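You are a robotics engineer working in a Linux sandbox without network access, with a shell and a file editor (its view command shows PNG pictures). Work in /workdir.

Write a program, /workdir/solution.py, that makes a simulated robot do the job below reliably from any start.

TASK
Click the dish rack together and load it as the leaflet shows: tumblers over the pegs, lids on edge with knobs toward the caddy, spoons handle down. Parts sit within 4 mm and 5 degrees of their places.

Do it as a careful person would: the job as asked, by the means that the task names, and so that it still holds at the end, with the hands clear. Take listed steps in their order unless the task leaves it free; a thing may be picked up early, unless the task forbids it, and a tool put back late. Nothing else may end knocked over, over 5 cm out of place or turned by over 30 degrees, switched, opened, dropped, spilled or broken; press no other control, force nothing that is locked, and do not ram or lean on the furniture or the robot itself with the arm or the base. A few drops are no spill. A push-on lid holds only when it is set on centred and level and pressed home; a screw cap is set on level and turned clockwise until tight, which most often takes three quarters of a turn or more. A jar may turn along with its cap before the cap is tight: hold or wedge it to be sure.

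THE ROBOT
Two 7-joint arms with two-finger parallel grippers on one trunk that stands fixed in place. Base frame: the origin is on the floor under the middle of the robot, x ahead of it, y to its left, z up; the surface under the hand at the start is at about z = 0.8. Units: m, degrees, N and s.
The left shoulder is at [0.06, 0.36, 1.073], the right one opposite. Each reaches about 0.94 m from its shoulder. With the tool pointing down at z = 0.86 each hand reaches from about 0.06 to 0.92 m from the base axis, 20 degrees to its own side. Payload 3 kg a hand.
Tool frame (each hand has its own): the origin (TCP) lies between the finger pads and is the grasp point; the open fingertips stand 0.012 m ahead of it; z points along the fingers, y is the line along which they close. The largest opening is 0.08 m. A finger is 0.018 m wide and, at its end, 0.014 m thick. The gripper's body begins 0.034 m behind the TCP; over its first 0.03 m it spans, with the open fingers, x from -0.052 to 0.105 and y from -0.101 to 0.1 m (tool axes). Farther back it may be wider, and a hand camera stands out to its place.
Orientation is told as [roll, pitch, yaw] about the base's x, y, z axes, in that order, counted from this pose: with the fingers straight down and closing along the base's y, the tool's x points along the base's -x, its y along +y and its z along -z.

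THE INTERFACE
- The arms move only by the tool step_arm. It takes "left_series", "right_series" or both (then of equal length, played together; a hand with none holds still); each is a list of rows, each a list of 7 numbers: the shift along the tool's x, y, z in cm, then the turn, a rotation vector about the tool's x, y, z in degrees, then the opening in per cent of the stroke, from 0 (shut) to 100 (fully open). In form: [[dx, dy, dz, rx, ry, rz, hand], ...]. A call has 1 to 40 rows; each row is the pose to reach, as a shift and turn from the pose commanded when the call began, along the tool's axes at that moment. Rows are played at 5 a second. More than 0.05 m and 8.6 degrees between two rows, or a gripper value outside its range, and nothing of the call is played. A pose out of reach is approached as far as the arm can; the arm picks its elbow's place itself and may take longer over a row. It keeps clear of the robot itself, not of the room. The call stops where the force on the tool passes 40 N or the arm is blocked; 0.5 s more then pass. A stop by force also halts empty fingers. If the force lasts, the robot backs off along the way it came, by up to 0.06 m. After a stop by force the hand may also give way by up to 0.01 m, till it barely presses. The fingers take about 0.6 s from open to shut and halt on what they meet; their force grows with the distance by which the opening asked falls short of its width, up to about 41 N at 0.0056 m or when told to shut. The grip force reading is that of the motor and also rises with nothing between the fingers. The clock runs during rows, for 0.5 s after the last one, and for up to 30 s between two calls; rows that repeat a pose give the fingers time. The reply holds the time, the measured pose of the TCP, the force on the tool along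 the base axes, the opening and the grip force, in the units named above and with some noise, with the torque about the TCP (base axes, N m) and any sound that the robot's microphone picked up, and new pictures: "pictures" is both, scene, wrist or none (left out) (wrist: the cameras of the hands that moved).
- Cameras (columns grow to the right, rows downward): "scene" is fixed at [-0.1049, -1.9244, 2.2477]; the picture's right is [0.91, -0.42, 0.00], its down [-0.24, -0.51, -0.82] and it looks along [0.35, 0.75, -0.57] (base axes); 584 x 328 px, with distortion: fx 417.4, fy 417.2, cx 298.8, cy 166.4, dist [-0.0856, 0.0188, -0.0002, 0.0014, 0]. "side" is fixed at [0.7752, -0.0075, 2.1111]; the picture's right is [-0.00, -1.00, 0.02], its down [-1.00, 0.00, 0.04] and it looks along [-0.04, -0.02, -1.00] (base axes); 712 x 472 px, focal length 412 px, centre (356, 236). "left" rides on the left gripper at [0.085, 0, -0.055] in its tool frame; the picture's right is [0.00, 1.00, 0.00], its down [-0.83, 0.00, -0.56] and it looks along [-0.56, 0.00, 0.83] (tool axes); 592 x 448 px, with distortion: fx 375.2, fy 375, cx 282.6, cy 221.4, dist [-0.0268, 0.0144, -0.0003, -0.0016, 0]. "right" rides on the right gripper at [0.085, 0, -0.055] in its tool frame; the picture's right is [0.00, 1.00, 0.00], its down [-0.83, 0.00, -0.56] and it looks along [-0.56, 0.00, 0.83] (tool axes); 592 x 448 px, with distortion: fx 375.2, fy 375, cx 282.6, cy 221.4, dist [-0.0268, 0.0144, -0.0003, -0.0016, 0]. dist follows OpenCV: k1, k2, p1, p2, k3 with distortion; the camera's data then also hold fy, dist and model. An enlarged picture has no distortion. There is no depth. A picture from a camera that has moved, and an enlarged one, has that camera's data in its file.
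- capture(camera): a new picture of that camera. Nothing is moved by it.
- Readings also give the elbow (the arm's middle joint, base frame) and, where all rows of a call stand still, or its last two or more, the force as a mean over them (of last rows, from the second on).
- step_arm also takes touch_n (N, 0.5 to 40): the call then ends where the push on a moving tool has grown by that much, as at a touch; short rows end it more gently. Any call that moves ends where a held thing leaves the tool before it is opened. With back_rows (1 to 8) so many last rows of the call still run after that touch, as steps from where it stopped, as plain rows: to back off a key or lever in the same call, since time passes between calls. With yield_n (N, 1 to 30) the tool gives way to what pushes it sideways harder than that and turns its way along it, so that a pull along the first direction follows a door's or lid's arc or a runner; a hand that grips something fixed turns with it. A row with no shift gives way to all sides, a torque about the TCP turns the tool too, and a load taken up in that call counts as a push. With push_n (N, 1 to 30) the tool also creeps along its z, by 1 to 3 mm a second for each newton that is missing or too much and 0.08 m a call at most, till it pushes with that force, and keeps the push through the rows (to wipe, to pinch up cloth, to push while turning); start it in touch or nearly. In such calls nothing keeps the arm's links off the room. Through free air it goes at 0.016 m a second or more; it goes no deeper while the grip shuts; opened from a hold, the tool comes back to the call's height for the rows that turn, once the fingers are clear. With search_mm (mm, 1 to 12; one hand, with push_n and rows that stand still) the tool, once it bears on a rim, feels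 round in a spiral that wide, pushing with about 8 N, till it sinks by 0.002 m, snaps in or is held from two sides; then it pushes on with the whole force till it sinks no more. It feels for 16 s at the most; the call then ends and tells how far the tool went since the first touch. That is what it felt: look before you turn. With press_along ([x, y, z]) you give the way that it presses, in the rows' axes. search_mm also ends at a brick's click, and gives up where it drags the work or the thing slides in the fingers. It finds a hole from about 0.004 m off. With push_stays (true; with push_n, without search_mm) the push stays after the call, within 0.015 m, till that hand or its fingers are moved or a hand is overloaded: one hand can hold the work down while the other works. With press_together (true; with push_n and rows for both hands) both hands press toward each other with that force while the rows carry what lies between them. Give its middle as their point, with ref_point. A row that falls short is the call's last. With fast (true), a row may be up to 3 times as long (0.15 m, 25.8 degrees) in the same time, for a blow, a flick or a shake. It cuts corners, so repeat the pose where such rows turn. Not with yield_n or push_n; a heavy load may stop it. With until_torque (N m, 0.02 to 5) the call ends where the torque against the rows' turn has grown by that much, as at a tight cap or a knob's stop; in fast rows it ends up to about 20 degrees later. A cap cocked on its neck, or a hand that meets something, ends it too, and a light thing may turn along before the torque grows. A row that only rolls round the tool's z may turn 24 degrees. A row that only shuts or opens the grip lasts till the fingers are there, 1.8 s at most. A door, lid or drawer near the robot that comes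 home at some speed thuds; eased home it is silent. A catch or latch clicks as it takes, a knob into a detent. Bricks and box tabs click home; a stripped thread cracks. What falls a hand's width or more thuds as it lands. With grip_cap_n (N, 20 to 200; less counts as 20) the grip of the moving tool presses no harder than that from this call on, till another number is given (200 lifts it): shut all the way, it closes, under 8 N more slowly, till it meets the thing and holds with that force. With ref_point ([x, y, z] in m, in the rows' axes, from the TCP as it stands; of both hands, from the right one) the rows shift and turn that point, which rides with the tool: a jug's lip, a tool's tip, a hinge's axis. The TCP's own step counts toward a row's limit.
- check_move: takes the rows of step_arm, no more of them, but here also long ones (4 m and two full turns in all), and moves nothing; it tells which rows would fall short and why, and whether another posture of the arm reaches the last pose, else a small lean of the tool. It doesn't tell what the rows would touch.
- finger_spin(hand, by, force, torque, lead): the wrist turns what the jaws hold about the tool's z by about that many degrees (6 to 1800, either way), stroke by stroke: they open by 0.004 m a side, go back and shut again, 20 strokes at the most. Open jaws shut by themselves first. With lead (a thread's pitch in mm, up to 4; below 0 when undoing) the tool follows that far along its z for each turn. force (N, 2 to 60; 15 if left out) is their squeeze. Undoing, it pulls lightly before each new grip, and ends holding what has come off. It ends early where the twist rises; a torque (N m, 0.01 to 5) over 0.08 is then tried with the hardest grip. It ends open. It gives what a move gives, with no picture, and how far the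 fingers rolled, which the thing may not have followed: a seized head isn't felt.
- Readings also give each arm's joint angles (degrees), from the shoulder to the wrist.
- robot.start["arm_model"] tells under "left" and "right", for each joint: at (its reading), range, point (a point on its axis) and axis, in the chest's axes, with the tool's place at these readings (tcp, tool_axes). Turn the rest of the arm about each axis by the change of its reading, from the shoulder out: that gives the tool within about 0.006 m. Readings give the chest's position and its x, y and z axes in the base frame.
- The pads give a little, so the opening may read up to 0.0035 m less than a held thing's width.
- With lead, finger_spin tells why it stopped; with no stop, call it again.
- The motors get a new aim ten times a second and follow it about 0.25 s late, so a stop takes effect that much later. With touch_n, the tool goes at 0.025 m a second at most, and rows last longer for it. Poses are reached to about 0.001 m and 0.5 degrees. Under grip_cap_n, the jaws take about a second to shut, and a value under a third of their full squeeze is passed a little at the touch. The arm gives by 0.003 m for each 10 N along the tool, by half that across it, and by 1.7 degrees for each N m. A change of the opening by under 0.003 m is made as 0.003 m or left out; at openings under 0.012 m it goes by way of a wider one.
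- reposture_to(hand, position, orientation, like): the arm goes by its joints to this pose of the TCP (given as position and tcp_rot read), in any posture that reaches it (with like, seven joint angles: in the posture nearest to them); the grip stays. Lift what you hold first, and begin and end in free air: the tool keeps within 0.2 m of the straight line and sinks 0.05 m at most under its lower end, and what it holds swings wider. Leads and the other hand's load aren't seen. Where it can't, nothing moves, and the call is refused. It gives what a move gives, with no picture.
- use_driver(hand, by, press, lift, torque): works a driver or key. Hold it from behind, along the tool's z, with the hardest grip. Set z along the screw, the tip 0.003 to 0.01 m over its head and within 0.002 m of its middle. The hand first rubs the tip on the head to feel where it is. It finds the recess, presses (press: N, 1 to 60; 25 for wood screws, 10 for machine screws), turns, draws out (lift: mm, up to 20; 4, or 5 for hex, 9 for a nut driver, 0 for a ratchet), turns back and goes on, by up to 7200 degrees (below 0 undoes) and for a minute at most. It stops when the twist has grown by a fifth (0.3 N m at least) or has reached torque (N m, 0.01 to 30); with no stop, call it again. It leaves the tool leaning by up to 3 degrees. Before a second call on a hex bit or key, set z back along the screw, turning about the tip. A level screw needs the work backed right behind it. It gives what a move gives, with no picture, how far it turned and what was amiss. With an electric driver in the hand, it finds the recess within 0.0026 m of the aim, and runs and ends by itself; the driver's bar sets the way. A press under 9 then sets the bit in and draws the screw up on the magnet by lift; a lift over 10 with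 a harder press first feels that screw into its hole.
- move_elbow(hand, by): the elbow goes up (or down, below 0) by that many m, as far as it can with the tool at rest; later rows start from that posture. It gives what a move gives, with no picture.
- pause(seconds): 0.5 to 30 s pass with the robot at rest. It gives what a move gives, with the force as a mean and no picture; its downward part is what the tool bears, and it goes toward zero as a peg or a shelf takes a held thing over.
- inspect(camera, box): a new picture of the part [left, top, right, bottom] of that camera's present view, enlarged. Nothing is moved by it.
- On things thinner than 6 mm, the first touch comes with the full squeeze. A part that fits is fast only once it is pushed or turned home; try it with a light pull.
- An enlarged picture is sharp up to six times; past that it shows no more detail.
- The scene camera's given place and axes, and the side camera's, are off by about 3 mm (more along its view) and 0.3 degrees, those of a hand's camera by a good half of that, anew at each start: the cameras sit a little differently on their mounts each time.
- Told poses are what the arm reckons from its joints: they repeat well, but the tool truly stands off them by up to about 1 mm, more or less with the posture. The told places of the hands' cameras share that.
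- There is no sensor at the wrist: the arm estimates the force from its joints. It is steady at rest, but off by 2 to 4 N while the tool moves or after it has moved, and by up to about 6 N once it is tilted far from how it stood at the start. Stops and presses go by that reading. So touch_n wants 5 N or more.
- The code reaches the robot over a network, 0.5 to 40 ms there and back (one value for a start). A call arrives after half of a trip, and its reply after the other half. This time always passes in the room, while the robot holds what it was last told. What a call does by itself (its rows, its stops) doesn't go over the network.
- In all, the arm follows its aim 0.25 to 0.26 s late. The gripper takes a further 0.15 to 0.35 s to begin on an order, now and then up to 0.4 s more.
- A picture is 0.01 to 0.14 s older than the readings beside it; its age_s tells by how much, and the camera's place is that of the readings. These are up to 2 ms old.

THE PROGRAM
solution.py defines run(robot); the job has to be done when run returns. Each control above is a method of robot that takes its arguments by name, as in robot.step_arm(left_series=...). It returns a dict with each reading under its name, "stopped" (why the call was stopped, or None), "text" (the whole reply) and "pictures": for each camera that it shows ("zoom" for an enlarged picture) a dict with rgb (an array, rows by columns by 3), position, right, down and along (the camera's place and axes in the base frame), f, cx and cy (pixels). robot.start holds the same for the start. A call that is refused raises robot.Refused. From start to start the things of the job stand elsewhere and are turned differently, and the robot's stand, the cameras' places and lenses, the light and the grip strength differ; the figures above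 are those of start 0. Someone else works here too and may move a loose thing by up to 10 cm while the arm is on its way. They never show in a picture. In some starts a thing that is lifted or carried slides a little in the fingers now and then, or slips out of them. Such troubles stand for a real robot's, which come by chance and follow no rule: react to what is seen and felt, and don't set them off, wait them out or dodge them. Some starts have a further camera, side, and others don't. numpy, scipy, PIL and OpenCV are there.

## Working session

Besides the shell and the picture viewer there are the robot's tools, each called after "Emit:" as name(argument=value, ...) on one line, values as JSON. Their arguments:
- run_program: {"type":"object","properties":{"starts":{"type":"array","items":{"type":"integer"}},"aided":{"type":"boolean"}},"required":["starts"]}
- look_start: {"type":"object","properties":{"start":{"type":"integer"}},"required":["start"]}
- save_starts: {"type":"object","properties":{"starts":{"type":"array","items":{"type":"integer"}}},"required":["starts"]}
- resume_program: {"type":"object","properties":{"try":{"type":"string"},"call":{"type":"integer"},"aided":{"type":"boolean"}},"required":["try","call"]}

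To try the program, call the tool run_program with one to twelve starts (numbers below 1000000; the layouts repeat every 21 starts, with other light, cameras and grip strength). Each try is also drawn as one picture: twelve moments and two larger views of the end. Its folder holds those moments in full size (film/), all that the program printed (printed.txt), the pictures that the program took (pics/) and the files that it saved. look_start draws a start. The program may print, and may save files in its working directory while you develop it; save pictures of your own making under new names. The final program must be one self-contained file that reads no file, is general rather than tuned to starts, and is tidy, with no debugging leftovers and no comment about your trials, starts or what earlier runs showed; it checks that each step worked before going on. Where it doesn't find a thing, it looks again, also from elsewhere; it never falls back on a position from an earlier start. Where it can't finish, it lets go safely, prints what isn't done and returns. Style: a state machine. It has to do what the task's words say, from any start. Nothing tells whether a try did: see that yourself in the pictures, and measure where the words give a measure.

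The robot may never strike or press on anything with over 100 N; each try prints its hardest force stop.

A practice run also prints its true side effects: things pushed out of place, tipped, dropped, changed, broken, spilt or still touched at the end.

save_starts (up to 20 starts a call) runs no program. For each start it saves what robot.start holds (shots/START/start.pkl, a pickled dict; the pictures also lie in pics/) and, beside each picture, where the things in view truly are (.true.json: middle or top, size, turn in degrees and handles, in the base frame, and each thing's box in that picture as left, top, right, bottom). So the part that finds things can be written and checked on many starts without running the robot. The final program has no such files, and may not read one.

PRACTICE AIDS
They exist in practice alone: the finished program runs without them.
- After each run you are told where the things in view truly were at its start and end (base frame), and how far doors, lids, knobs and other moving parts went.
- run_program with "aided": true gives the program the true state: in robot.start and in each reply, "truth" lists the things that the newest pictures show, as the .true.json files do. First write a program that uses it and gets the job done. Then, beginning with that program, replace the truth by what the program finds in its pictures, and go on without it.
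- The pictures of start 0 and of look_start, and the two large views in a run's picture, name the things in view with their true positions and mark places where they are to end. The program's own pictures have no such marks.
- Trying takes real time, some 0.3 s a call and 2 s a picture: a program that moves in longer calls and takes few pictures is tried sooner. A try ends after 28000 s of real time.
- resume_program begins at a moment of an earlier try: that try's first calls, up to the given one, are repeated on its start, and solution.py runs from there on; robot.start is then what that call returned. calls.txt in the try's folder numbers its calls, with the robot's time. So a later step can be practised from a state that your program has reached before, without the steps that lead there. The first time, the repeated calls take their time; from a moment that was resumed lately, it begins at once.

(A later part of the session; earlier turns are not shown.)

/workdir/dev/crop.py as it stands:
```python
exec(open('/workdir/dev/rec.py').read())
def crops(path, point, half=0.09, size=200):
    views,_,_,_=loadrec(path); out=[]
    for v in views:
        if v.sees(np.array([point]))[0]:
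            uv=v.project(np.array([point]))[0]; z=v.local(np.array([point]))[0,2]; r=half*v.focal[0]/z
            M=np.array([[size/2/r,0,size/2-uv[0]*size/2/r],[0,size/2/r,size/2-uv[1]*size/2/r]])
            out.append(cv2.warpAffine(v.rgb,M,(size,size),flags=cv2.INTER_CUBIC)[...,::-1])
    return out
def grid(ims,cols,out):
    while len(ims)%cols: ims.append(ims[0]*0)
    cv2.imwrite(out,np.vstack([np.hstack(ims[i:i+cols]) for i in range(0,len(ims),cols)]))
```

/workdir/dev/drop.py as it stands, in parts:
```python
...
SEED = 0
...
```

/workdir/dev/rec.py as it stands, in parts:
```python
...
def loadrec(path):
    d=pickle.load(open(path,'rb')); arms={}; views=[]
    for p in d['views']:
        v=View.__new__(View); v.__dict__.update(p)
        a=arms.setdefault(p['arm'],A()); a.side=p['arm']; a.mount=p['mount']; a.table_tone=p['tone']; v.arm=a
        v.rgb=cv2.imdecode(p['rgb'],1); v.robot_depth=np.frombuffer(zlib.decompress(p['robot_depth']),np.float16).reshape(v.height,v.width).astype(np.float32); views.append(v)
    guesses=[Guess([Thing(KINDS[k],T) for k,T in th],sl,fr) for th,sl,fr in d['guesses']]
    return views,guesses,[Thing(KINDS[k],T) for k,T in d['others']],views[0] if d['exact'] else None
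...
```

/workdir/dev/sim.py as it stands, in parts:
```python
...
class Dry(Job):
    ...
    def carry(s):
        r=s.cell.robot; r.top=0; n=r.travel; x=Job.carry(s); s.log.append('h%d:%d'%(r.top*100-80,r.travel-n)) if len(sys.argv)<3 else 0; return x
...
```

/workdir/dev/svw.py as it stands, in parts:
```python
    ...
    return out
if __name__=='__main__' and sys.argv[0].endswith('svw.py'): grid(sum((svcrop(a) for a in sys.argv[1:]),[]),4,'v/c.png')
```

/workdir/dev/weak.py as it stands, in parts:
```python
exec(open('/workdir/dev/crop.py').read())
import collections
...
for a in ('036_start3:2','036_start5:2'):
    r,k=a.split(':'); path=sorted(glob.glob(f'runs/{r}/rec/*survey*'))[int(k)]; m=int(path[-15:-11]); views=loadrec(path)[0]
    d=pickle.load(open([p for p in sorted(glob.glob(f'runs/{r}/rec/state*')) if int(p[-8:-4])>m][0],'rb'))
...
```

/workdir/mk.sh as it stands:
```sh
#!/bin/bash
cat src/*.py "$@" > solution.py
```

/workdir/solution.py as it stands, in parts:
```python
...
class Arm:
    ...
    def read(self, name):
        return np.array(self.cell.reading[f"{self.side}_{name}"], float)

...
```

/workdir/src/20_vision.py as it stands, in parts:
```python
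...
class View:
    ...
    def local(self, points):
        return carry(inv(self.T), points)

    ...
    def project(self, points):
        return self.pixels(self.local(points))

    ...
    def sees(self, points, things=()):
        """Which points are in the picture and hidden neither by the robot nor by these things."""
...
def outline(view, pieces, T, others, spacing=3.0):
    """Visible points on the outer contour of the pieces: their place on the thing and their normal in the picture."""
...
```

```bash
cat /tmp/bash_jobs.1000/1ef27bff896e/stdout /tmp/bash_jobs.1000/1ef27bff896e/stderr | cut -c1-220
```

```text
0 74s 368 135 bas:l2/7@0.76,-0.02,176 tum:l7/5 cad:r22/6 spoP:l7/10@0.50,-0.10,150
1 102s 364 141 bas:r9/4@0.76,-0.07,176 lid:r1/5 cad:l25/6
2 86s 375 142 bas:r5/1@0.76,-0.08,180 cadP:l1/3@0.61,0.17,0
3 84s 377 144 bas:r5/1@0.76,-0.10,180 cadP:l0/4@0.66,0.22,-120
4 126s 374 141 bas:r5/1@0.76,-0.11,180 basP:l33/4@0.86,0.35,90 cad:r22/6 spo:r0/8
5 59s 356 133 bas:l2/4@0.76,-0.05,180 cad:r22/6
6 48s 378 145 bas:r9/6@0.76,-0.11,180 basP:l9/6@0.86,0.27,0
7 123s 380 147 bas:r9/5@0.77,-0.09,-172 cadP:l0/4@0.64,0.22,-90 spo:r0/8 spo:r0/9
8 164s 376 143 bas:r5/1@0.76,-0.09,180 lid:r1/5 cadP:l0/10@0.76,0.22,180 cad:r25/8
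9 135s 377 144 bas:r5/2@0.77,-0.09,176 lid:r1/5 cadP:l1/4@0.64,0.15,30
10 111s 361 138 bas:r7/3@0.76,-0.06,-176 lid:r1/5 cad:r22/6 spo:r0/8
11 112s 362 139 bas:r5/1@0.76,-0.10,180 cad:r22/6
12 143s 355 132 bas:r5/2@0.76,-0.05,180 cad:l25/6
13 88s 357 134 bas:r5/3@0.76,-0.03,180 bas:l65/5
14 103s 376 143 bas:r5/2@0.77,-0.13,180 cadP:l19/4@0.66,0.20,120 spo:r0/8
15 101s 372 139 bas:r5/1@0.76,-0.14,180 basP:l6/4@0.79,0.27,-60 spo:r0/8
16 130s 396 153 bas:r5/1@0.76,-0.10,180 basP:l30/6@0.91,0.22,90 cadP:l3/4@0.66,0.22,90
17 106s 359 136 bas:r5/1@0.76,-0.09,180 cad:r25/8
18 111s 389 146 bas:r5/2@0.77,-0.10,180 basP:l32/4@0.86,0.32,90 cadP:l14/8@0.56,0.40,30 cad:r22/6 spo:r0/8
19 73s 379 146 bas:r3/4@0.78,-0.08,180 lid:r1/5 cadP:l0/3@0.49,0.22,-90 spo:r0/8
20 125s 380 147 bas:r5/1@0.76,-0.09,180 cadP:l5/5@0.69,0.22,60

real	18m34.396s
user	36m16.004s
sys	0m7.392s
```

```bash
cd /workdir && cat > dev/e27.py <<'EOF'
DROPS = lambda rng: [f'tumbler {k}' for k in rng.choice(6, 3, replace=False) + 1]
STOP_AFTER = 8; STOP_SEAT = 'basket'; SEED = 3
EOF
./mk.sh dev/wrap.py dev/drop.py dev/e27.py && python -c "import ast;ast.parse(open('solution.py').read())"
```

```text
(no output)
```

Emit:
run_program(starts=[0,1,2,3,4,5,6,7,8,9,10,11], aided=true)

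```text
start 0: the program ran to its end; ended at 1031 s after 625 calls; force stops 0; side effects: none; picture: runs/038_start0/film.png
truly, at the start (base frame, m): rack base middle [0.881, -0.001, 0.829], turned -80.0 degrees; small tumbler middle [0.469, -0.372, 0.844], turned -93.0 degrees; small tumbler middle [0.465, -0.477, 0.844], turned -93.0 degrees; small tumbler middle [0.46, -0.582, 0.844], turned -93.0 degrees; small tumbler middle [0.564, -0.376, 0.844], turned -93.0 degrees; small tumbler middle [0.56, -0.481, 0.844], turned -93.0 degrees; small tumbler middle [0.555, -0.586, 0.844], turned -93.0 degrees; rack basket middle [0.877, 0.356, 0.837], turned -93.0 degrees; large washed lid middle [0.858, -0.404, 0.823], turned -93.0 degrees; large washed lid middle [0.85, -0.589, 0.823], turned -93.0 degrees; small washed lid middle [0.691, -0.432, 0.823], turned -83.0 degrees; small washed lid middle [0.686, -0.594, 0.823], turned 11.0 degrees; spoon caddy middle [0.5, 0.463, 0.842], turned 51.0 degrees; red-handled spoon middle [0.528, 0.023, 0.805], turned 96.0 degrees; red-handled spoon middle [0.484, -0.047, 0.805], turned 91.0 degrees; red-handled spoon middle [0.545, -0.102, 0.805], turned 94.0 degrees
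truly, at the end (base frame, m): rack base middle [0.761, -0.009, 0.829], turned -4.0 degrees; small tumbler middle [0.809, -0.012, 0.854], turned -37.0 degrees; small tumbler middle [0.72, 0.094, 0.854], turned -143.0 degrees; small tumbler middle [0.687, -0.051, 0.854], turned -39.0 degrees; small tumbler middle [0.815, 0.087, 0.854], turned 8.0 degrees; small tumbler middle [0.802, -0.111, 0.854], turned -35.0 degrees; small tumbler middle [0.713, 0.0, 0.854], turned -39.0 degrees; rack basket middle [0.877, 0.356, 0.837], turned -93.0 degrees; large washed lid middle [0.858, -0.404, 0.823], turned -93.0 degrees; large washed lid middle [0.85, -0.589, 0.823], turned -93.0 degrees; small washed lid middle [0.691, -0.432, 0.823], turned -83.0 degrees; small washed lid middle [0.686, -0.594, 0.823], turned 11.0 degrees; spoon caddy middle [0.5, 0.463, 0.842], turned 51.0 degrees; red-handled spoon middle [0.528, 0.023, 0.805], turned 96.0 degrees; red-handled spoon middle [0.477, -0.001, 0.805], turned 86.0 degrees; red-handled spoon middle [0.549, -0.119, 0.805], turned 134.0 degrees
survey 1 missing []
DROP tumbler 3 leg 1/3 share 0.93 [736.0 -227.9 1037.0]
  #173 heard: thud
carry: the tumbler has left the hand
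survey 2 missing []
#214 tumbler 3 HAND r25/20 scoop42 [763.1 -420.0 829.2] [640.0 131.9 1158.1]
DROP tumbler 4 leg 2/3 share 0.75 [582.2 -226.9 1019.6]
  #290 heard: thud
carry: the tumbler has left the hand
survey 3 missing []
#332 tumbler 4 HAND r25/11 scoop42 [476.6 -95.6 824.7] [637.5 116.9 1143.3]
#342 tumbler 4 grasp: the tumbler has left the hand
survey 4 missing ['spoon']
survey 5 missing ['spoon']
survey 6 missing []
#459 tumbler 4 HAND r25/11 scoop42 [465.3 -130.7 824.7] [637.5 116.9 1143.3]
DROP tumbler 6 leg 3/4 share 0.39 [679.1 -167.9 1045.0]
  #539 heard: thud
carry: the tumbler has left the hand
survey 7 missing ['tumbler']
survey 8 missing ['tumbler']
Not done: tumbler 6, basket, lid 1, lid 2, lid 3, lid 4, caddy, spoon 1, spoon 2, spoon 3, spoon 4, spoon 5
calls 620 sim 1031.4 real 2325

start 1: the program ran to its end; ended at 796 s after 462 calls; force stops 0; side effects: none; picture: runs/038_start1/film.png
truly, at the start (base frame, m): rack base middle [0.874, -0.021, 0.829], turned -97.0 degrees; small tumbler middle [0.469, -0.418, 0.844], turned -91.0 degrees; small tumbler middle [0.468, -0.523, 0.844], turned -91.0 degrees; small tumbler middle [0.467, -0.628, 0.844], turned -91.0 degrees; small tumbler middle [0.564, -0.419, 0.844], turned -91.0 degrees; small tumbler middle [0.563, -0.524, 0.844], turned -91.0 degrees; small tumbler middle [0.562, -0.629, 0.844], turned -91.0 degrees; rack basket middle [0.831, 0.325, 0.837], turned -174.0 degrees; large washed lid middle [0.859, -0.438, 0.823], turned -91.0 degrees; large washed lid middle [0.857, -0.623, 0.823], turned -91.0 degrees; small washed lid middle [0.692, -0.324, 0.822], turned 110.0 degrees; small washed lid middle [0.687, -0.606, 0.823], turned -91.0 degrees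; spoon caddy middle [0.572, 0.456, 0.842], turned -94.0 degrees; red-handled spoon middle [0.518, 0.041, 0.805], turned 89.0 degrees; red-handled spoon middle [0.54, -0.039, 0.805], turned 82.0 degrees; red-handled spoon middle [0.5, -0.111, 0.805], turned 95.0 degrees
truly, at the end (base frame, m): rack base middle [0.76, -0.07, 0.829], turned 176.0 degrees; small tumbler middle [0.815, 0.026, 0.854], turned 175.0 degrees; small tumbler middle [0.51, -0.566, 0.844], turned -92.0 degrees; small tumbler middle [0.467, -0.628, 0.844], turned -91.0 degrees; small tumbler middle [0.541, -0.389, 0.829], turned -61.0 degrees; small tumbler middle [0.807, -0.074, 0.854], turned 114.0 degrees; small tumbler middle [0.562, -0.629, 0.844], turned -91.0 degrees; rack basket middle [0.831, 0.325, 0.837], turned -174.0 degrees; large washed lid middle [0.859, -0.438, 0.823], turned -91.0 degrees; large washed lid middle [0.857, -0.623, 0.823], turned -91.0 degrees; small washed lid middle [0.692, -0.324, 0.822], turned 110.0 degrees; small washed lid middle [0.687, -0.606, 0.823], turned -91.0 degrees; spoon caddy middle [0.572, 0.456, 0.842], turned -94.0 degrees; red-handled spoon middle [0.518, 0.041, 0.805], turned 89.0 degrees; red-handled spoon middle [0.54, -0.039, 0.805], turned 82.0 degrees; red-handled spoon middle [0.5, -0.111, 0.805], turned 95.0 degrees
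survey 1 missing []
DROP tumbler 1 leg 1/3 share 0.36 [629.5 -344.2 997.4]
  #126 heard: thud, thud
carry: the tumbler has left the hand
survey 2 missing ['tumbler']
survey 3 missing ['tumbler']
  #240 heard: thud, thud stopped (right hand): the held thing lef
#240 tumbler 2 carry: the tumbler has left the hand
survey 4 missing ['tumbler']
survey 5 missing ['tumbler']
survey 6 missing ['tumbler']
#344 tumbler 2 HAND r25/12 scoop42 [514.0 -477.6 826.5] [637.5 116.9 1143.3]
#392 tumbler 3 approach: the tumbler is no longer where it was
survey 7 missing ['tumbler']
survey 8 missing ['tumbler']
Not done: tumbler 3, tumbler 4, tumbler 5, tumbler 6, basket, lid 1, lid 2, lid 3, lid 4, caddy, spoon 1, spoon 2, spoon 3, spoon 4, spoon 5
calls 462 sim 795.6 real 2111

start 2: the program ran to its end; ended at 943 s after 557 calls; force stops 0; side effects: none; picture: runs/038_start2/film.png
truly, at the start (base frame, m): rack base middle [0.745, -0.072, 0.829], turned 171.0 degrees; small tumbler middle [0.46, -0.369, 0.844], turned -91.0 degrees; small tumbler middle [0.458, -0.474, 0.844], turned -91.0 degrees; small tumbler middle [0.456, -0.579, 0.844], turned -91.0 degrees; small tumbler middle [0.555, -0.371, 0.844], turned -91.0 degrees; small tumbler middle [0.553, -0.476, 0.844], turned -91.0 degrees; small tumbler middle [0.551, -0.581, 0.844], turned -91.0 degrees; rack basket middle [0.904, 0.353, 0.837], turned -160.0 degrees; large washed lid middle [0.849, -0.391, 0.823], turned -91.0 degrees; large washed lid middle [0.846, -0.576, 0.823], turned -91.0 degrees; small washed lid middle [0.679, -0.393, 0.823], turned -91.0 degrees; small washed lid middle [0.684, -0.633, 0.823], turned 10.0 degrees; spoon caddy middle [0.606, 0.473, 0.842], turned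 0.0 degrees; red-handled spoon middle [0.486, 0.096, 0.805], turned 83.0 degrees; red-handled spoon middle [0.512, 0.024, 0.805], turned 95.0 degrees; red-handled spoon middle [0.512, -0.044, 0.805], turned 89.0 degrees
truly, at the end (base frame, m): rack base middle [0.76, -0.08, 0.829], turned -180.0 degrees; small tumbler middle [0.808, -0.079, 0.854], turned -2.0 degrees; small tumbler middle [0.549, -0.38, 0.829], turned 6.0 degrees; small tumbler middle [0.713, -0.08, 0.854], turned 84.0 degrees; small tumbler middle [0.809, 0.021, 0.854], turned -150.0 degrees; small tumbler middle [0.808, -0.179, 0.854], turned -2.0 degrees; small tumbler middle [0.713, 0.022, 0.854], turned -75.0 degrees; rack basket middle [0.904, 0.353, 0.837], turned -160.0 degrees; large washed lid middle [0.849, -0.391, 0.823], turned -91.0 degrees; large washed lid middle [0.846, -0.576, 0.823], turned -91.0 degrees; small washed lid middle [0.679, -0.393, 0.823], turned -91.0 degrees; small washed lid middle [0.684, -0.633, 0.823], turned 10.0 degrees; spoon caddy middle [0.606, 0.473, 0.842], turned 0.0 degrees; red-handled spoon middle [0.486, 0.096, 0.805], turned 83.0 degrees; red-handled spoon middle [0.512, 0.024, 0.805], turned 95.0 degrees; red-handled spoon middle [0.512, -0.044, 0.805], turned 89.0 degrees
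survey 1 missing []
DROP tumbler 4 leg 1/2 share 0.59 [566.6 -302.0 955.5]
carry: the tumbler has left the hand
survey 2 missing ['tumbler']
survey 3 missing ['tumbler']
DROP tumbler 5 leg 2/3 share 0.32 [602.3 -343.2 997.7]
  #314 heard: thud
carry: the tumbler has left the hand
survey 4 missing ['tumbler']
survey 5 missing ['tumbler']
survey 6 missing ['tumbler']
#434 tumbler 5 PARK l8/8 [544.6 -237.4 821.8] [485.0 170.0 800.0]
survey 7 missing ['tumbler']
survey 8 missing ['tumbler']
Not done: tumbler 6, basket, lid 1, lid 2, lid 3, lid 4, caddy, spoon 1, spoon 2, spoon 3, spoon 4, spoon 5
calls 557 sim 942.6 real 2232

start 3: the program ran to its end; ended at 790 s after 498 calls; force stops 0; side effects: none; picture: runs/038_start3/film.png
truly, at the start (base frame, m): rack base middle [0.797, -0.098, 0.829], turned -163.0 degrees; small tumbler middle [0.467, -0.405, 0.844], turned -91.0 degrees; small tumbler middle [0.464, -0.51, 0.844], turned -91.0 degrees; small tumbler middle [0.461, -0.615, 0.844], turned -91.0 degrees; small tumbler middle [0.562, -0.408, 0.844], turned -91.0 degrees; small tumbler middle [0.559, -0.513, 0.844], turned -91.0 degrees; small tumbler middle [0.556, -0.618, 0.844], turned -91.0 degrees; rack basket middle [0.726, 0.358, 0.837], turned 177.0 degrees; large washed lid middle [0.856, -0.43, 0.823], turned -91.0 degrees; large washed lid middle [0.851, -0.615, 0.823], turned -91.0 degrees; small washed lid middle [0.686, -0.431, 0.823], turned -91.0 degrees; small washed lid middle [0.682, -0.596, 0.823], turned -91.0 degrees; spoon caddy middle [0.517, 0.431, 0.842], turned -63.0 degrees; red-handled spoon middle [0.5, 0.044, 0.805], turned 92.0 degrees; red-handled spoon middle [0.526, -0.021, 0.805], turned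 100.0 degrees; red-handled spoon middle [0.516, -0.099, 0.805], turned 99.0 degrees
truly, at the end (base frame, m): 
survey 1 missing []
#116 tumbler 1 approach: the tumbler is no longer where it was
survey 2 missing []
DROP tumbler 1 leg 2/3 share 0.93 [756.3 -92.5 956.2]
carry: the tumbler has left the hand
survey 3 missing []
#208 tumbler 1 r4/2 [763.8 -76.9 854.5] [809.5 -0.6 811.0]
DROP tumbler 5 leg 3/3 share 0.25 [688.1 -198.0 1025.1]
  #323 heard: thud
carry: the tumbler has left the hand
survey 4 missing []
#365 tumbler 5 HAND r14/10 [676.8 -118.3 843.2] [639.4 119.3 1099.1]
DROP tumbler 6 leg 2/4 share 0.13 [563.6 -469.6 973.2]
  #417 heard: thud
carry: the tumbler has left the hand
survey 5 missing []
#457 tumbler 6 HAND r19/12 [691.1 -321.8 827.0] [630.0 -144.8 1017.9]
Not done: basket, lid 1, lid 2, lid 3, lid 4, caddy, spoon 1, spoon 2, spoon 3, spoon 4, spoon 5
calls 498 sim 789.5 real 1863

start 4: the program ran to its end; ended at 828 s after 519 calls; force stops 0; side effects: none; picture: runs/038_start4/film.png
truly, at the start (base frame, m): rack base middle [0.736, -0.169, 0.829], turned -175.0 degrees; small tumbler middle [0.477, -0.473, 0.844], turned -89.0 degrees; small tumbler middle [0.48, -0.578, 0.844], turned -89.0 degrees; small tumbler middle [0.482, -0.683, 0.844], turned -89.0 degrees; small tumbler middle [0.572, -0.471, 0.844], turned -89.0 degrees; small tumbler middle [0.575, -0.576, 0.844], turned -89.0 degrees; small tumbler middle [0.577, -0.681, 0.844], turned -89.0 degrees; rack basket middle [0.919, 0.285, 0.837], turned -25.0 degrees; large washed lid middle [0.867, -0.48, 0.823], turned -89.0 degrees; large washed lid middle [0.872, -0.665, 0.823], turned -89.0 degrees; small washed lid middle [0.698, -0.489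, 0.823], turned -89.0 degrees; small washed lid middle [0.712, -0.685, 0.823], turned 84.0 degrees; spoon caddy middle [0.537, 0.394, 0.842], turned -158.0 degrees; red-handled spoon middle [0.496, -0.016, 0.805], turned 103.0 degrees; red-handled spoon middle [0.507, -0.089, 0.805], turned 91.0 degrees; red-handled spoon middle [0.499, -0.152, 0.805], turned 83.0 degrees
truly, at the end (base frame, m): 
survey 1 missing []
DROP tumbler 2 leg 2/4 share 0.41 [606.2 -340.2 996.5]
  #149 heard: thud
carry: the tumbler has left the hand
survey 2 missing []
#189 tumbler 2 HAND r25/14 scoop42 [620.3 -235.0 825.2] [637.5 116.9 1143.3]
#224 tumbler 2 align: the tumbler has slid too far in the fingers
survey 3 missing []
DROP tumbler 3 leg 3/3 share 0.06 [824.1 -207.2 1040.0]
  #311 heard: thud
carry: the tumbler has left the hand
survey 4 missing []
DROP tumbler 4 leg 2/3 share 0.23 [617.6 -262.7 956.3]
  #359 heard: thud
carry: the tumbler has left the hand
survey 5 missing []
#401 tumbler 4 l11/9 [615.7 -173.1 825.6] [718.2 -12.2 811.0]
#433 tumbler 5 approach: the tumbler is no longer where it was
survey 6 missing []
Not done: basket, lid 1, lid 2, lid 3, lid 4, caddy, spoon 1, spoon 2, spoon 3, spoon 4, spoon 5
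calls 519 sim 828.3 real 1979

start 5: the program ran to its end; ended at 897 s after 529 calls; force stops 0; side effects: none; picture: runs/038_start5/film.png
truly, at the start (base frame, m): rack base middle [0.813, -0.056, 0.829], turned -79.0 degrees; small tumbler middle [0.463, -0.438, 0.844], turned -87.0 degrees; small tumbler middle [0.468, -0.543, 0.844], turned -87.0 degrees; small tumbler middle [0.473, -0.648, 0.844], turned -87.0 degrees; small tumbler middle [0.557, -0.433, 0.844], turned -87.0 degrees; small tumbler middle [0.563, -0.538, 0.844], turned -87.0 degrees; small tumbler middle [0.568, -0.643, 0.844], turned -87.0 degrees; rack basket middle [0.944, 0.342, 0.837], turned -57.0 degrees; large washed lid middle [0.848, -0.325, 0.822], turned 7.0 degrees; large washed lid middle [0.867, -0.663, 0.823], turned -171.0 degrees; small washed lid middle [0.683, -0.447, 0.823], turned -87.0 degrees; small washed lid middle [0.675, -0.626, 0.823], turned -175.0 degrees; spoon caddy middle [0.494, 0.451, 0.842], turned 52.0 degrees; red-handled spoon middle [0.495, 0.025, 0.805], turned 98.0 degrees; red-handled spoon middle [0.52, -0.048, 0.805], turned 94.0 degrees; red-handled spoon middle [0.507, -0.115, 0.805], turned 88.0 degrees
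truly, at the end (base frame, m): rack base middle [0.759, -0.048, 0.829], turned 0.0 degrees; small tumbler middle [0.807, -0.048, 0.854], turned 11.0 degrees; small tumbler middle [0.807, -0.147, 0.854], turned -12.0 degrees; small tumbler middle [0.712, -0.048, 0.854], turned 33.0 degrees; small tumbler middle [0.807, 0.054, 0.854], turned -163.0 degrees; small tumbler middle [0.566, -0.508, 0.829], turned -80.0 degrees; small tumbler middle [0.711, 0.053, 0.854], turned -74.0 degrees; rack basket middle [0.944, 0.342, 0.837], turned -57.0 degrees; large washed lid middle [0.848, -0.325, 0.822], turned 7.0 degrees; large washed lid middle [0.867, -0.663, 0.823], turned -171.0 degrees; small washed lid middle [0.685, -0.446, 0.823], turned -87.0 degrees; small washed lid middle [0.675, -0.626, 0.823], turned -175.0 degrees; spoon caddy middle [0.494, 0.451, 0.842], turned 52.0 degrees; red-handled spoon middle [0.495, 0.025, 0.805], turned 98.0 degrees; red-handled spoon middle [0.52, -0.048, 0.805], turned 94.0 degrees; red-handled spoon middle [0.507, -0.115, 0.805], turned 88.0 degrees
survey 1 missing []
DROP tumbler 2 leg 3/3 share 0.53 [781.0 -98.8 998.4]
  #152 heard: thud
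carry: the tumbler has left the hand
survey 2 missing []
#195 tumbler 2 r2/1 [752.3 -74.5 854.9] [808.2 -48.9 811.0]
DROP tumbler 3 leg 1/3 share 0.19 [625.4 -483.7 969.4]
carry: the tumbler has left the hand
survey 3 missing ['tumbler']
survey 4 missing ['tumbler']
survey 5 missing ['tumbler']
survey 6 missing ['tumbler']
survey 7 missing ['tumbler']
survey 8 missing ['tumbler']
Not done: tumbler 6, basket, lid 1, lid 2, lid 3, lid 4, caddy, spoon 1, spoon 2, spoon 3, spoon 4, spoon 5
calls 528 sim 896.9 real 2071

start 6: the program ran to its end; ended at 853 s after 537 calls; force stops 0; side effects: none; picture: runs/038_start6/film.png
truly, at the start (base frame, m): rack base middle [0.884, -0.117, 0.829], turned 109.0 degrees; small tumbler middle [0.457, -0.474, 0.844], turned -91.0 degrees; small tumbler middle [0.455, -0.579, 0.844], turned -91.0 degrees; small tumbler middle [0.452, -0.684, 0.844], turned -91.0 degrees; small tumbler middle [0.552, -0.476, 0.844], turned -91.0 degrees; small tumbler middle [0.55, -0.581, 0.844], turned -91.0 degrees; small tumbler middle [0.547, -0.686, 0.844], turned -91.0 degrees; rack basket middle [0.906, 0.239, 0.837], turned 75.0 degrees; large washed lid middle [0.846, -0.497, 0.823], turned -91.0 degrees; large washed lid middle [0.856, -0.678, 0.823], turned 84.0 degrees; small washed lid middle [0.676, -0.499, 0.823], turned -91.0 degrees; small washed lid middle [0.656, -0.693, 0.823], turned -94.0 degrees; spoon caddy middle [0.527, 0.317, 0.842], turned 164.0 degrees; red-handled spoon middle [0.538, -0.071, 0.805], turned 94.0 degrees; red-handled spoon middle [0.547, -0.143, 0.805], turned 85.0 degrees; red-handled spoon middle [0.509, -0.21, 0.805], turned 89.0 degrees
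truly, at the end (base frame, m): 
survey 1 missing []
#44 base set_down: the base has left the hand
survey 2 missing []
#180 tumbler 1 grasp: the tumbler has left the hand
survey 3 missing []
DROP tumbler 1 leg 2/3 share 0.80 [685.1 -261.2 1038.7]
  #227 heard: thud
carry: the tumbler has left the hand
survey 4 missing []
#269 tumbler 1 HAND l14/11 [557.6 -102.0 825.1] [655.5 -122.7 1089.8]
DROP tumbler 2 leg 3/4 share 0.57 [784.4 -151.5 1017.1]
  #325 heard: thud
carry: the tumbler has left the hand
survey 5 missing []
#363 tumbler 2 r2/1 [768.9 -109.8 854.9] [817.1 -100.5 811.0]
DROP tumbler 6 leg 1/3 share 0.78 [515.5 -571.5 952.9]
carry: the tumbler has left the hand
survey 6 missing []
Not done: basket, lid 1, lid 2, lid 3, lid 4, caddy, spoon 1, spoon 2, spoon 3, spoon 4, spoon 5
calls 537 sim 853.0 real 1783

start 7: the program ran to its end; ended at 803 s after 456 calls; force stops 0; side effects: none; picture: runs/038_start7/film.png
truly, at the start (base frame, m): rack base middle [0.881, -0.051, 0.829], turned 87.0 degrees; small tumbler middle [0.469, -0.415, 0.844], turned -88.0 degrees; small tumbler middle [0.473, -0.52, 0.844], turned -88.0 degrees; small tumbler middle [0.477, -0.625, 0.844], turned -88.0 degrees; small tumbler middle [0.564, -0.411, 0.844], turned -88.0 degrees; small tumbler middle [0.568, -0.516, 0.844], turned -88.0 degrees; small tumbler middle [0.572, -0.621, 0.844], turned -88.0 degrees; rack basket middle [0.844, 0.265, 0.837], turned 104.0 degrees; large washed lid middle [0.86, -0.415, 0.823], turned -88.0 degrees; large washed lid middle [0.867, -0.6, 0.823], turned -88.0 degrees; small washed lid middle [0.69, -0.427, 0.823], turned -88.0 degrees; small washed lid middle [0.696, -0.592, 0.823], turned -88.0 degrees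; spoon caddy middle [0.506, 0.419, 0.842], turned -63.0 degrees; red-handled spoon middle [0.512, 0.03, 0.805], turned 90.0 degrees; red-handled spoon middle [0.52, -0.027, 0.805], turned 84.0 degrees; red-handled spoon middle [0.543, -0.098, 0.805], turned 100.0 degrees
truly, at the end (base frame, m): rack base middle [0.77, -0.086, 0.829], turned 8.0 degrees; small tumbler middle [0.804, 0.02, 0.854], turned 174.0 degrees; small tumbler middle [0.57, -0.219, 0.831], turned -132.0 degrees; small tumbler middle [0.477, -0.625, 0.844], turned -88.0 degrees; small tumbler middle [0.62, -0.476, 0.829], turned -154.0 degrees; small tumbler middle [0.818, -0.08, 0.854], turned 11.0 degrees; small tumbler middle [0.572, -0.621, 0.844], turned -88.0 degrees; rack basket middle [0.844, 0.265, 0.837], turned 104.0 degrees; large washed lid middle [0.86, -0.415, 0.823], turned -88.0 degrees; large washed lid middle [0.867, -0.6, 0.823], turned -88.0 degrees; small washed lid middle [0.69, -0.427, 0.823], turned -88.0 degrees; small washed lid middle [0.696, -0.592, 0.823], turned -88.0 degrees; spoon caddy middle [0.506, 0.419, 0.842], turned -63.0 degrees; red-handled spoon middle [0.512, 0.03, 0.805], turned 90.0 degrees; red-handled spoon middle [0.52, -0.027, 0.805], turned 84.0 degrees; red-handled spoon middle [0.543, -0.098, 0.805], turned 100.0 degrees
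survey 1 missing []
#124 tumbler 1 grasp: the tumbler has left the hand
survey 2 missing ['tumbler']
survey 3 missing ['tumbler']
DROP tumbler 2 leg 2/2 share 0.23 [775.7 -161.5 1058.0]
  #234 heard: thud
carry: the tumbler has left the hand
survey 4 missing ['tumbler']
survey 5 missing ['tumbler']
survey 6 missing ['tumbler']
#350 tumbler 2 r2/1 [763.9 -125.4 854.3] [816.6 -79.7 811.0]
DROP tumbler 3 leg 1/3 share 0.43 [631.6 -422.6 996.4]
  #384 heard: thud
carry: the tumbler has left the hand
survey 7 missing ['tumbler']
survey 8 missing ['tumbler']
Not done: tumbler 3, tumbler 4, tumbler 5, tumbler 6, basket, lid 1, lid 2, lid 3, lid 4, caddy, spoon 1, spoon 2, spoon 3, spoon 4, spoon 5
calls 455 sim 803.4 real 2113

start 8: the program ran to its end; ended at 930 s after 537 calls; force stops 0; side effects: drain tumbler on the floor; picture: runs/038_start8/film.png
truly, at the start (base frame, m): rack base middle [0.726, -0.098, 0.829], turned -180.0 degrees; small tumbler middle [0.466, -0.378, 0.844], turned -92.0 degrees; small tumbler middle [0.463, -0.483, 0.844], turned -92.0 degrees; small tumbler middle [0.46, -0.588, 0.844], turned -92.0 degrees; small tumbler middle [0.561, -0.38, 0.844], turned -92.0 degrees; small tumbler middle [0.558, -0.485, 0.844], turned -92.0 degrees; small tumbler middle [0.555, -0.59, 0.844], turned -92.0 degrees; rack basket middle [0.814, 0.363, 0.837], turned 162.0 degrees; large washed lid middle [0.855, -0.404, 0.823], turned -92.0 degrees; large washed lid middle [0.85, -0.589, 0.823], turned -92.0 degrees; small washed lid middle [0.697, -0.37, 0.823], turned -7.0 degrees; small washed lid middle [0.68, -0.569, 0.823], turned -92.0 degrees; spoon caddy middle [0.565, 0.466, 0.842], turned -66.0 degrees; red-handled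 spoon middle [0.509, 0.036, 0.805], turned 82.0 degrees; red-handled spoon middle [0.509, -0.032, 0.805], turned 94.0 degrees; red-handled spoon middle [0.504, -0.105, 0.805], turned 93.0 degrees
truly, at the end (base frame, m): rack base middle [0.762, -0.089, 0.829], turned -180.0 degrees; small tumbler middle [0.81, -0.088, 0.854], turned 0.0 degrees; small tumbler middle [0.614, -0.136, 0.825], turned -163.0 degrees; small tumbler middle [0.38, -0.196, 0.025], turned 103.0 degrees; small tumbler middle [0.81, 0.013, 0.854], turned -152.0 degrees; small tumbler middle [0.811, -0.188, 0.854], turned 1.0 degrees; small tumbler middle [0.714, 0.013, 0.854], turned -77.0 degrees; rack basket middle [0.814, 0.363, 0.837], turned 162.0 degrees; large washed lid middle [0.855, -0.404, 0.823], turned -92.0 degrees; large washed lid middle [0.85, -0.589, 0.823], turned -92.0 degrees; small washed lid middle [0.697, -0.37, 0.823], turned -7.0 degrees; small washed lid middle [0.68, -0.569, 0.823], turned -92.0 degrees; spoon caddy middle [0.565, 0.466, 0.842], turned -66.0 degrees; red-handled spoon middle [0.509, 0.036, 0.805], turned 82.0 degrees; red-handled spoon middle [0.509, -0.032, 0.805], turned 94.0 degrees; red-handled spoon middle [0.502, -0.104, 0.805], turned 94.0 degrees
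survey 1 missing []
DROP tumbler 3 leg 1/2 share 0.96 [806.6 -205.6 1082.8]
  #175 heard: thud
carry: the tumbler has left the hand
survey 2 missing []
#213 tumbler 3 r7/3 [810.0 -194.1 854.4] [810.7 -188.1 811.0]
DROP tumbler 4 leg 2/2 share 0.13 [634.4 -178.9 962.1]
carry: the tumbler has left the hand
survey 3 missing []
#290 tumbler 4 HAND l14/12 [560.6 -200.6 824.4] [705.0 -108.5 1111.2]
#300 tumbler 4 grasp: the tumbler has left the hand
survey 4 missing ['tumbler']
survey 5 missing ['tumbler']
survey 6 missing ['tumbler']
DROP tumbler 5 leg 1/2 share 0.47 [594.3 -433.3 997.7]
  #456 heard: thud
  #457 heard: thud
carry: the tumbler has left the hand
survey 7 missing ['tumbler']
survey 8 missing ['tumbler']
Not done: tumbler 5, tumbler 6, basket, lid 1, lid 2, lid 3, lid 4, caddy, spoon 1, spoon 2, spoon 3, spoon 4, spoon 5
calls 537 sim 929.9 real 2193

start 9: the program ran to its end; ended at 832 s after 519 calls; force stops 0; side effects: none; picture: runs/038_start9/film.png
truly, at the start (base frame, m): rack base middle [0.801, -0.079, 0.829], turned 174.0 degrees; small tumbler middle [0.472, -0.402, 0.844], turned -88.0 degrees; small tumbler middle [0.474, -0.507, 0.844], turned -88.0 degrees; small tumbler middle [0.477, -0.612, 0.844], turned -88.0 degrees; small tumbler middle [0.567, -0.4, 0.844], turned -88.0 degrees; small tumbler middle [0.569, -0.505, 0.844], turned -88.0 degrees; small tumbler middle [0.572, -0.61, 0.844], turned -88.0 degrees; rack basket middle [0.89, 0.345, 0.837], turned -179.0 degrees; large washed lid middle [0.862, -0.407, 0.823], turned -88.0 degrees; large washed lid middle [0.869, -0.666, 0.823], turned -179.0 degrees; small washed lid middle [0.692, -0.381, 0.823], turned -178.0 degrees; small washed lid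 middle [0.696, -0.581, 0.823], turned -88.0 degrees; spoon caddy middle [0.593, 0.481, 0.842], turned -138.0 degrees; red-handled spoon middle [0.562, 0.023, 0.805], turned 82.0 degrees; red-handled spoon middle [0.52, -0.039, 0.805], turned 88.0 degrees; red-handled spoon middle [0.491, -0.099, 0.805], turned 86.0 degrees
truly, at the end (base frame, m): 
survey 1 missing []
DROP tumbler 1 leg 1/3 share 0.82 [690.8 -211.7 1076.5]
  #122 heard: thud
carry: the tumbler has left the hand
survey 2 missing []
#161 tumbler 1 HAND l14/10 [555.8 -72.8 825.1] [612.3 -90.1 1002.7]
DROP tumbler 3 leg 1/3 share 0.53 [719.1 -344.1 1017.1]
  #237 heard: thud
carry: the tumbler has left the hand
survey 3 missing []
#302 tumbler 4 HAND r25/11 scoop42 [768.0 -395.2 828.8] [619.1 -98.9 1076.3]
DROP tumbler 5 leg 2/3 share 0.39 [663.6 -427.9 1020.8]
  #356 heard: thud
carry: the tumbler has left the hand
survey 4 missing []
#398 tumbler 5 HAND l25/10 scoop42 [577.3 -274.4 825.4] [704.5 -9.3 1137.7]
#408 tumbler 5 grasp: the tumbler has left the hand
survey 5 missing []
#448 tumbler 5 HAND r14/11 [609.1 -286.1 825.1] [639.4 119.3 1099.1]
Not done: basket, lid 1, lid 2, lid 3, lid 4, caddy, spoon 1, spoon 2, spoon 3, spoon 4, spoon 5
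calls 519 sim 832.0 real 1940

start 10: the program ran to its end; ended at 988 s after 580 calls; force stops 0; side effects: none; picture: runs/038_start10/film.png
truly, at the start (base frame, m): rack base middle [0.833, -0.039, 0.829], turned -104.0 degrees; small tumbler middle [0.45, -0.44, 0.844], turned -90.0 degrees; small tumbler middle [0.451, -0.545, 0.844], turned -90.0 degrees; small tumbler middle [0.452, -0.65, 0.844], turned -90.0 degrees; small tumbler middle [0.545, -0.44, 0.844], turned -90.0 degrees; small tumbler middle [0.546, -0.545, 0.844], turned -90.0 degrees; small tumbler middle [0.547, -0.65, 0.844], turned -90.0 degrees; rack basket middle [0.845, 0.35, 0.837], turned -176.0 degrees; large washed lid middle [0.861, -0.334, 0.822], turned -86.0 degrees; large washed lid middle [0.842, -0.637, 0.823], turned -90.0 degrees; small washed lid middle [0.7, -0.361, 0.823], turned 1.0 degrees; small washed lid middle [0.672, -0.624, 0.823], turned -90.0 degrees; spoon caddy middle [0.543, 0.402, 0.842], turned 81.0 degrees; red-handled spoon middle [0.508, 0.029, 0.805], turned 94.0 degrees; red-handled spoon middle [0.523, -0.045, 0.805], turned 95.0 degrees; red-handled spoon middle [0.525, -0.11, 0.805], turned 85.0 degrees
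truly, at the end (base frame, m): rack base middle [0.76, -0.06, 0.829], turned -176.0 degrees; small tumbler middle [0.809, -0.057, 0.854], turned 17.0 degrees; small tumbler middle [0.706, 0.037, 0.854], turned -72.0 degrees; small tumbler middle [0.632, -0.448, 0.829], turned -36.0 degrees; small tumbler middle [0.801, 0.043, 0.854], turned -31.0 degrees; small tumbler middle [0.815, -0.156, 0.854], turned -11.0 degrees; small tumbler middle [0.712, -0.063, 0.854], turned 12.0 degrees; rack basket middle [0.845, 0.35, 0.837], turned -176.0 degrees; large washed lid middle [0.861, -0.334, 0.822], turned -86.0 degrees; large washed lid middle [0.842, -0.637, 0.823], turned -90.0 degrees; small washed lid middle [0.702, -0.359, 0.823], turned 0.0 degrees; small washed lid middle [0.672, -0.624, 0.823], turned -90.0 degrees; spoon caddy middle [0.543, 0.402, 0.842], turned 81.0 degrees; red-handled spoon middle [0.508, 0.029, 0.805], turned 94.0 degrees; red-handled spoon middle [0.523, -0.045, 0.805], turned 95.0 degrees; red-handled spoon middle [0.525, -0.11, 0.805], turned 85.0 degrees
survey 1 missing []
DROP tumbler 1 leg 2/3 share 0.05 [556.1 -427.3 998.4]
  #125 heard: thud
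carry: the tumbler has left the hand
survey 2 missing []
#167 tumbler 1 l11/8 [588.4 -340.9 826.2] [800.9 44.4 811.0]
DROP tumbler 5 leg 2/2 share 0.45 [698.1 -138.0 1005.1]
  #284 heard: thud
carry: the tumbler has left the hand
survey 3 missing ['tumbler']
#345 tumbler 5 align: the tumbler isn't seen where it should be
survey 4 missing []
#394 tumbler 5 r6/4 [720.6 -126.2 862.1] [712.2 -62.2 811.0]
DROP tumbler 6 leg 2/3 share 0.26 [655.3 -419.6 1001.9]
  #429 heard: thud
carry: the tumbler has left the hand
survey 5 missing ['tumbler']
survey 6 missing ['tumbler']
survey 7 missing ['tumbler']
survey 8 missing ['tumbler']
Not done: tumbler 6, basket, lid 1, lid 2, lid 3, lid 4, caddy, spoon 1, spoon 2, spoon 3, spoon 4, spoon 5
calls 580 sim 987.5 real 2220

start 11: the program ran to its end; ended at 886 s after 490 calls; force stops 0; side effects: none; picture: runs/038_start11/film.png
truly, at the start (base frame, m): rack base middle [0.785, -0.135, 0.829], turned -172.0 degrees; small tumbler middle [0.47, -0.467, 0.844], turned -88.0 degrees; small tumbler middle [0.473, -0.572, 0.844], turned -88.0 degrees; small tumbler middle [0.477, -0.677, 0.844], turned -88.0 degrees; small tumbler middle [0.565, -0.464, 0.844], turned -88.0 degrees; small tumbler middle [0.568, -0.569, 0.844], turned -88.0 degrees; small tumbler middle [0.572, -0.674, 0.844], turned -88.0 degrees; rack basket middle [0.899, 0.313, 0.837], turned -84.0 degrees; large washed lid middle [0.86, -0.469, 0.823], turned -88.0 degrees; large washed lid middle [0.866, -0.654, 0.823], turned -88.0 degrees; small washed lid middle [0.687, -0.45, 0.823], turned 70.0 degrees; small washed lid middle [0.689, -0.623, 0.823], turned -102.0 degrees; spoon caddy middle [0.576, 0.383, 0.842], turned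 -151.0 degrees; red-handled spoon middle [0.525, -0.017, 0.805], turned 101.0 degrees; red-handled spoon middle [0.485, -0.098, 0.805], turned 87.0 degrees; red-handled spoon middle [0.533, -0.154, 0.805], turned 89.0 degrees
truly, at the end (base frame, m): rack base middle [0.735, -0.125, 0.829], turned -175.0 degrees; small tumbler middle [0.775, -0.021, 0.854], turned -68.0 degrees; small tumbler middle [0.473, -0.572, 0.844], turned -88.0 degrees; small tumbler middle [0.477, -0.677, 0.844], turned -88.0 degrees; small tumbler middle [0.692, -0.075, 0.839], turned -94.0 degrees; small tumbler middle [0.585, 0.295, 0.84], turned -71.0 degrees; small tumbler middle [0.572, -0.674, 0.844], turned -88.0 degrees; rack basket middle [0.899, 0.313, 0.837], turned -84.0 degrees; large washed lid middle [0.86, -0.469, 0.823], turned -88.0 degrees; large washed lid middle [0.866, -0.654, 0.823], turned -88.0 degrees; small washed lid middle [0.687, -0.45, 0.823], turned 70.0 degrees; small washed lid middle [0.689, -0.623, 0.823], turned -102.0 degrees; spoon caddy middle [0.576, 0.383, 0.842], turned -151.0 degrees; red-handled spoon middle [0.525, -0.017, 0.805], turned 101.0 degrees; red-handled spoon middle [0.485, -0.098, 0.805], turned 87.0 degrees; red-handled spoon middle [0.533, -0.154, 0.805], turned 89.0 degrees
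survey 1 missing []
DROP tumbler 1 leg 3/3 share 0.19 [769.7 -91.8 957.0]
carry: the tumbler has left the hand
survey 2 missing ['tumbler']
survey 3 missing ['tumbler']
DROP tumbler 2 leg 3/3 share 0.56 [798.3 -132.5 982.5]
carry: the tumbler has left the hand
survey 4 missing ['tumbler']
survey 5 missing ['tumbler']
survey 6 missing ['tumbler']
#360 tumbler 2 HAND r25/16 scoop65 [734.3 -144.5 838.9] [637.5 116.9 1143.3]
#393 tumbler 2 align: the rack is no longer where it was
survey 7 missing []
#440 tumbler 2 PARK l8/9 [693.3 -74.6 839.0] [635.0 145.0 800.0]
#447 tumbler 2 approach: the hand met something on its way to the tumbler
survey 8 missing ['tumbler']
Not done: tumbler 2, tumbler 3, tumbler 4, tumbler 5, tumbler 6, basket, lid 1, lid 2, lid 3, lid 4, caddy, spoon 1, spoon 2, spoon 3, spoon 4, spoon 5
calls 489 sim 886.4 real 2162
```

```bash
cd /workdir && cat > dev/tcrop.py <<'EOF'
# tcrop.py RUN:k:x,y[:half] ... crops round a point in the 4 nearest views
exec(open('/workdir/dev/crop.py').read())
def pc(views,p,half=0.09,size=200,n=4,things=(),label=''):
    out=[]
    for v in sorted(views,key=lambda v:norm(v.project(np.array([p]))[0]-v.centre)+1e3*(not v.sees(np.array([p]))[0]))[:n]:
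        uv=v.project(np.array([p]))[0]; rr=half*v.focal[0]/v.local(np.array([p]))[0,2]; s=size/2/rr
        im=cv2.warpAffine(v.rgb,np.array([[s,0,size/2-uv[0]*s],[0,s,size/2-uv[1]*s]]),(size,size),flags=cv2.INTER_CUBIC)[...,::-1].copy()
        for t in things:
            for pieces,_ in t.kind.marks[:1]:
                for u in v.project(carry(t.T,outline(v,pieces,t.T,[])[0])): cv2.circle(im,tuple(int(x) for x in np.clip((u-uv)*s+size/2,-9,9999)),1,(0,0,255),-1)
        cv2.putText(im,label,(4,14),0,0.45,(0,255,255),1); out.append(im)
    return out
if __name__=='__main__' and sys.argv[0].endswith('tcrop.py'):
    ims=[]
    for a in sys.argv[1:]:
        r,k,xy=a.split(':'); views=loadrec(sorted(glob.glob(f'runs/{r}/rec/*survey*'))[int(k)])[0]
        ims+=pc(views,np.array([*map(float,xy.split(',')),0.83]),label=a[9:])
    grid(ims,8,'v/c.png')
EOF
./mk.sh dev/wrap.py; OMP_NUM_THREADS=1 python dev/tcrop.py 038_start1:7:0.541,-0.389 038_start2:7:0.549,-0.38 038_start5:7:0.566,-0.508 038_start7:7:0.57,-0.219 038_start7:7:0.62,-0.476 038_start8:7:0.614,-0.136 038_start10:7:0.632,-0.448 038_start11:7:0.692,-0.075 038_start0:7:0.687,-0.051 038_start10:2:0.72,-0.126
```

```text
(no output)
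```

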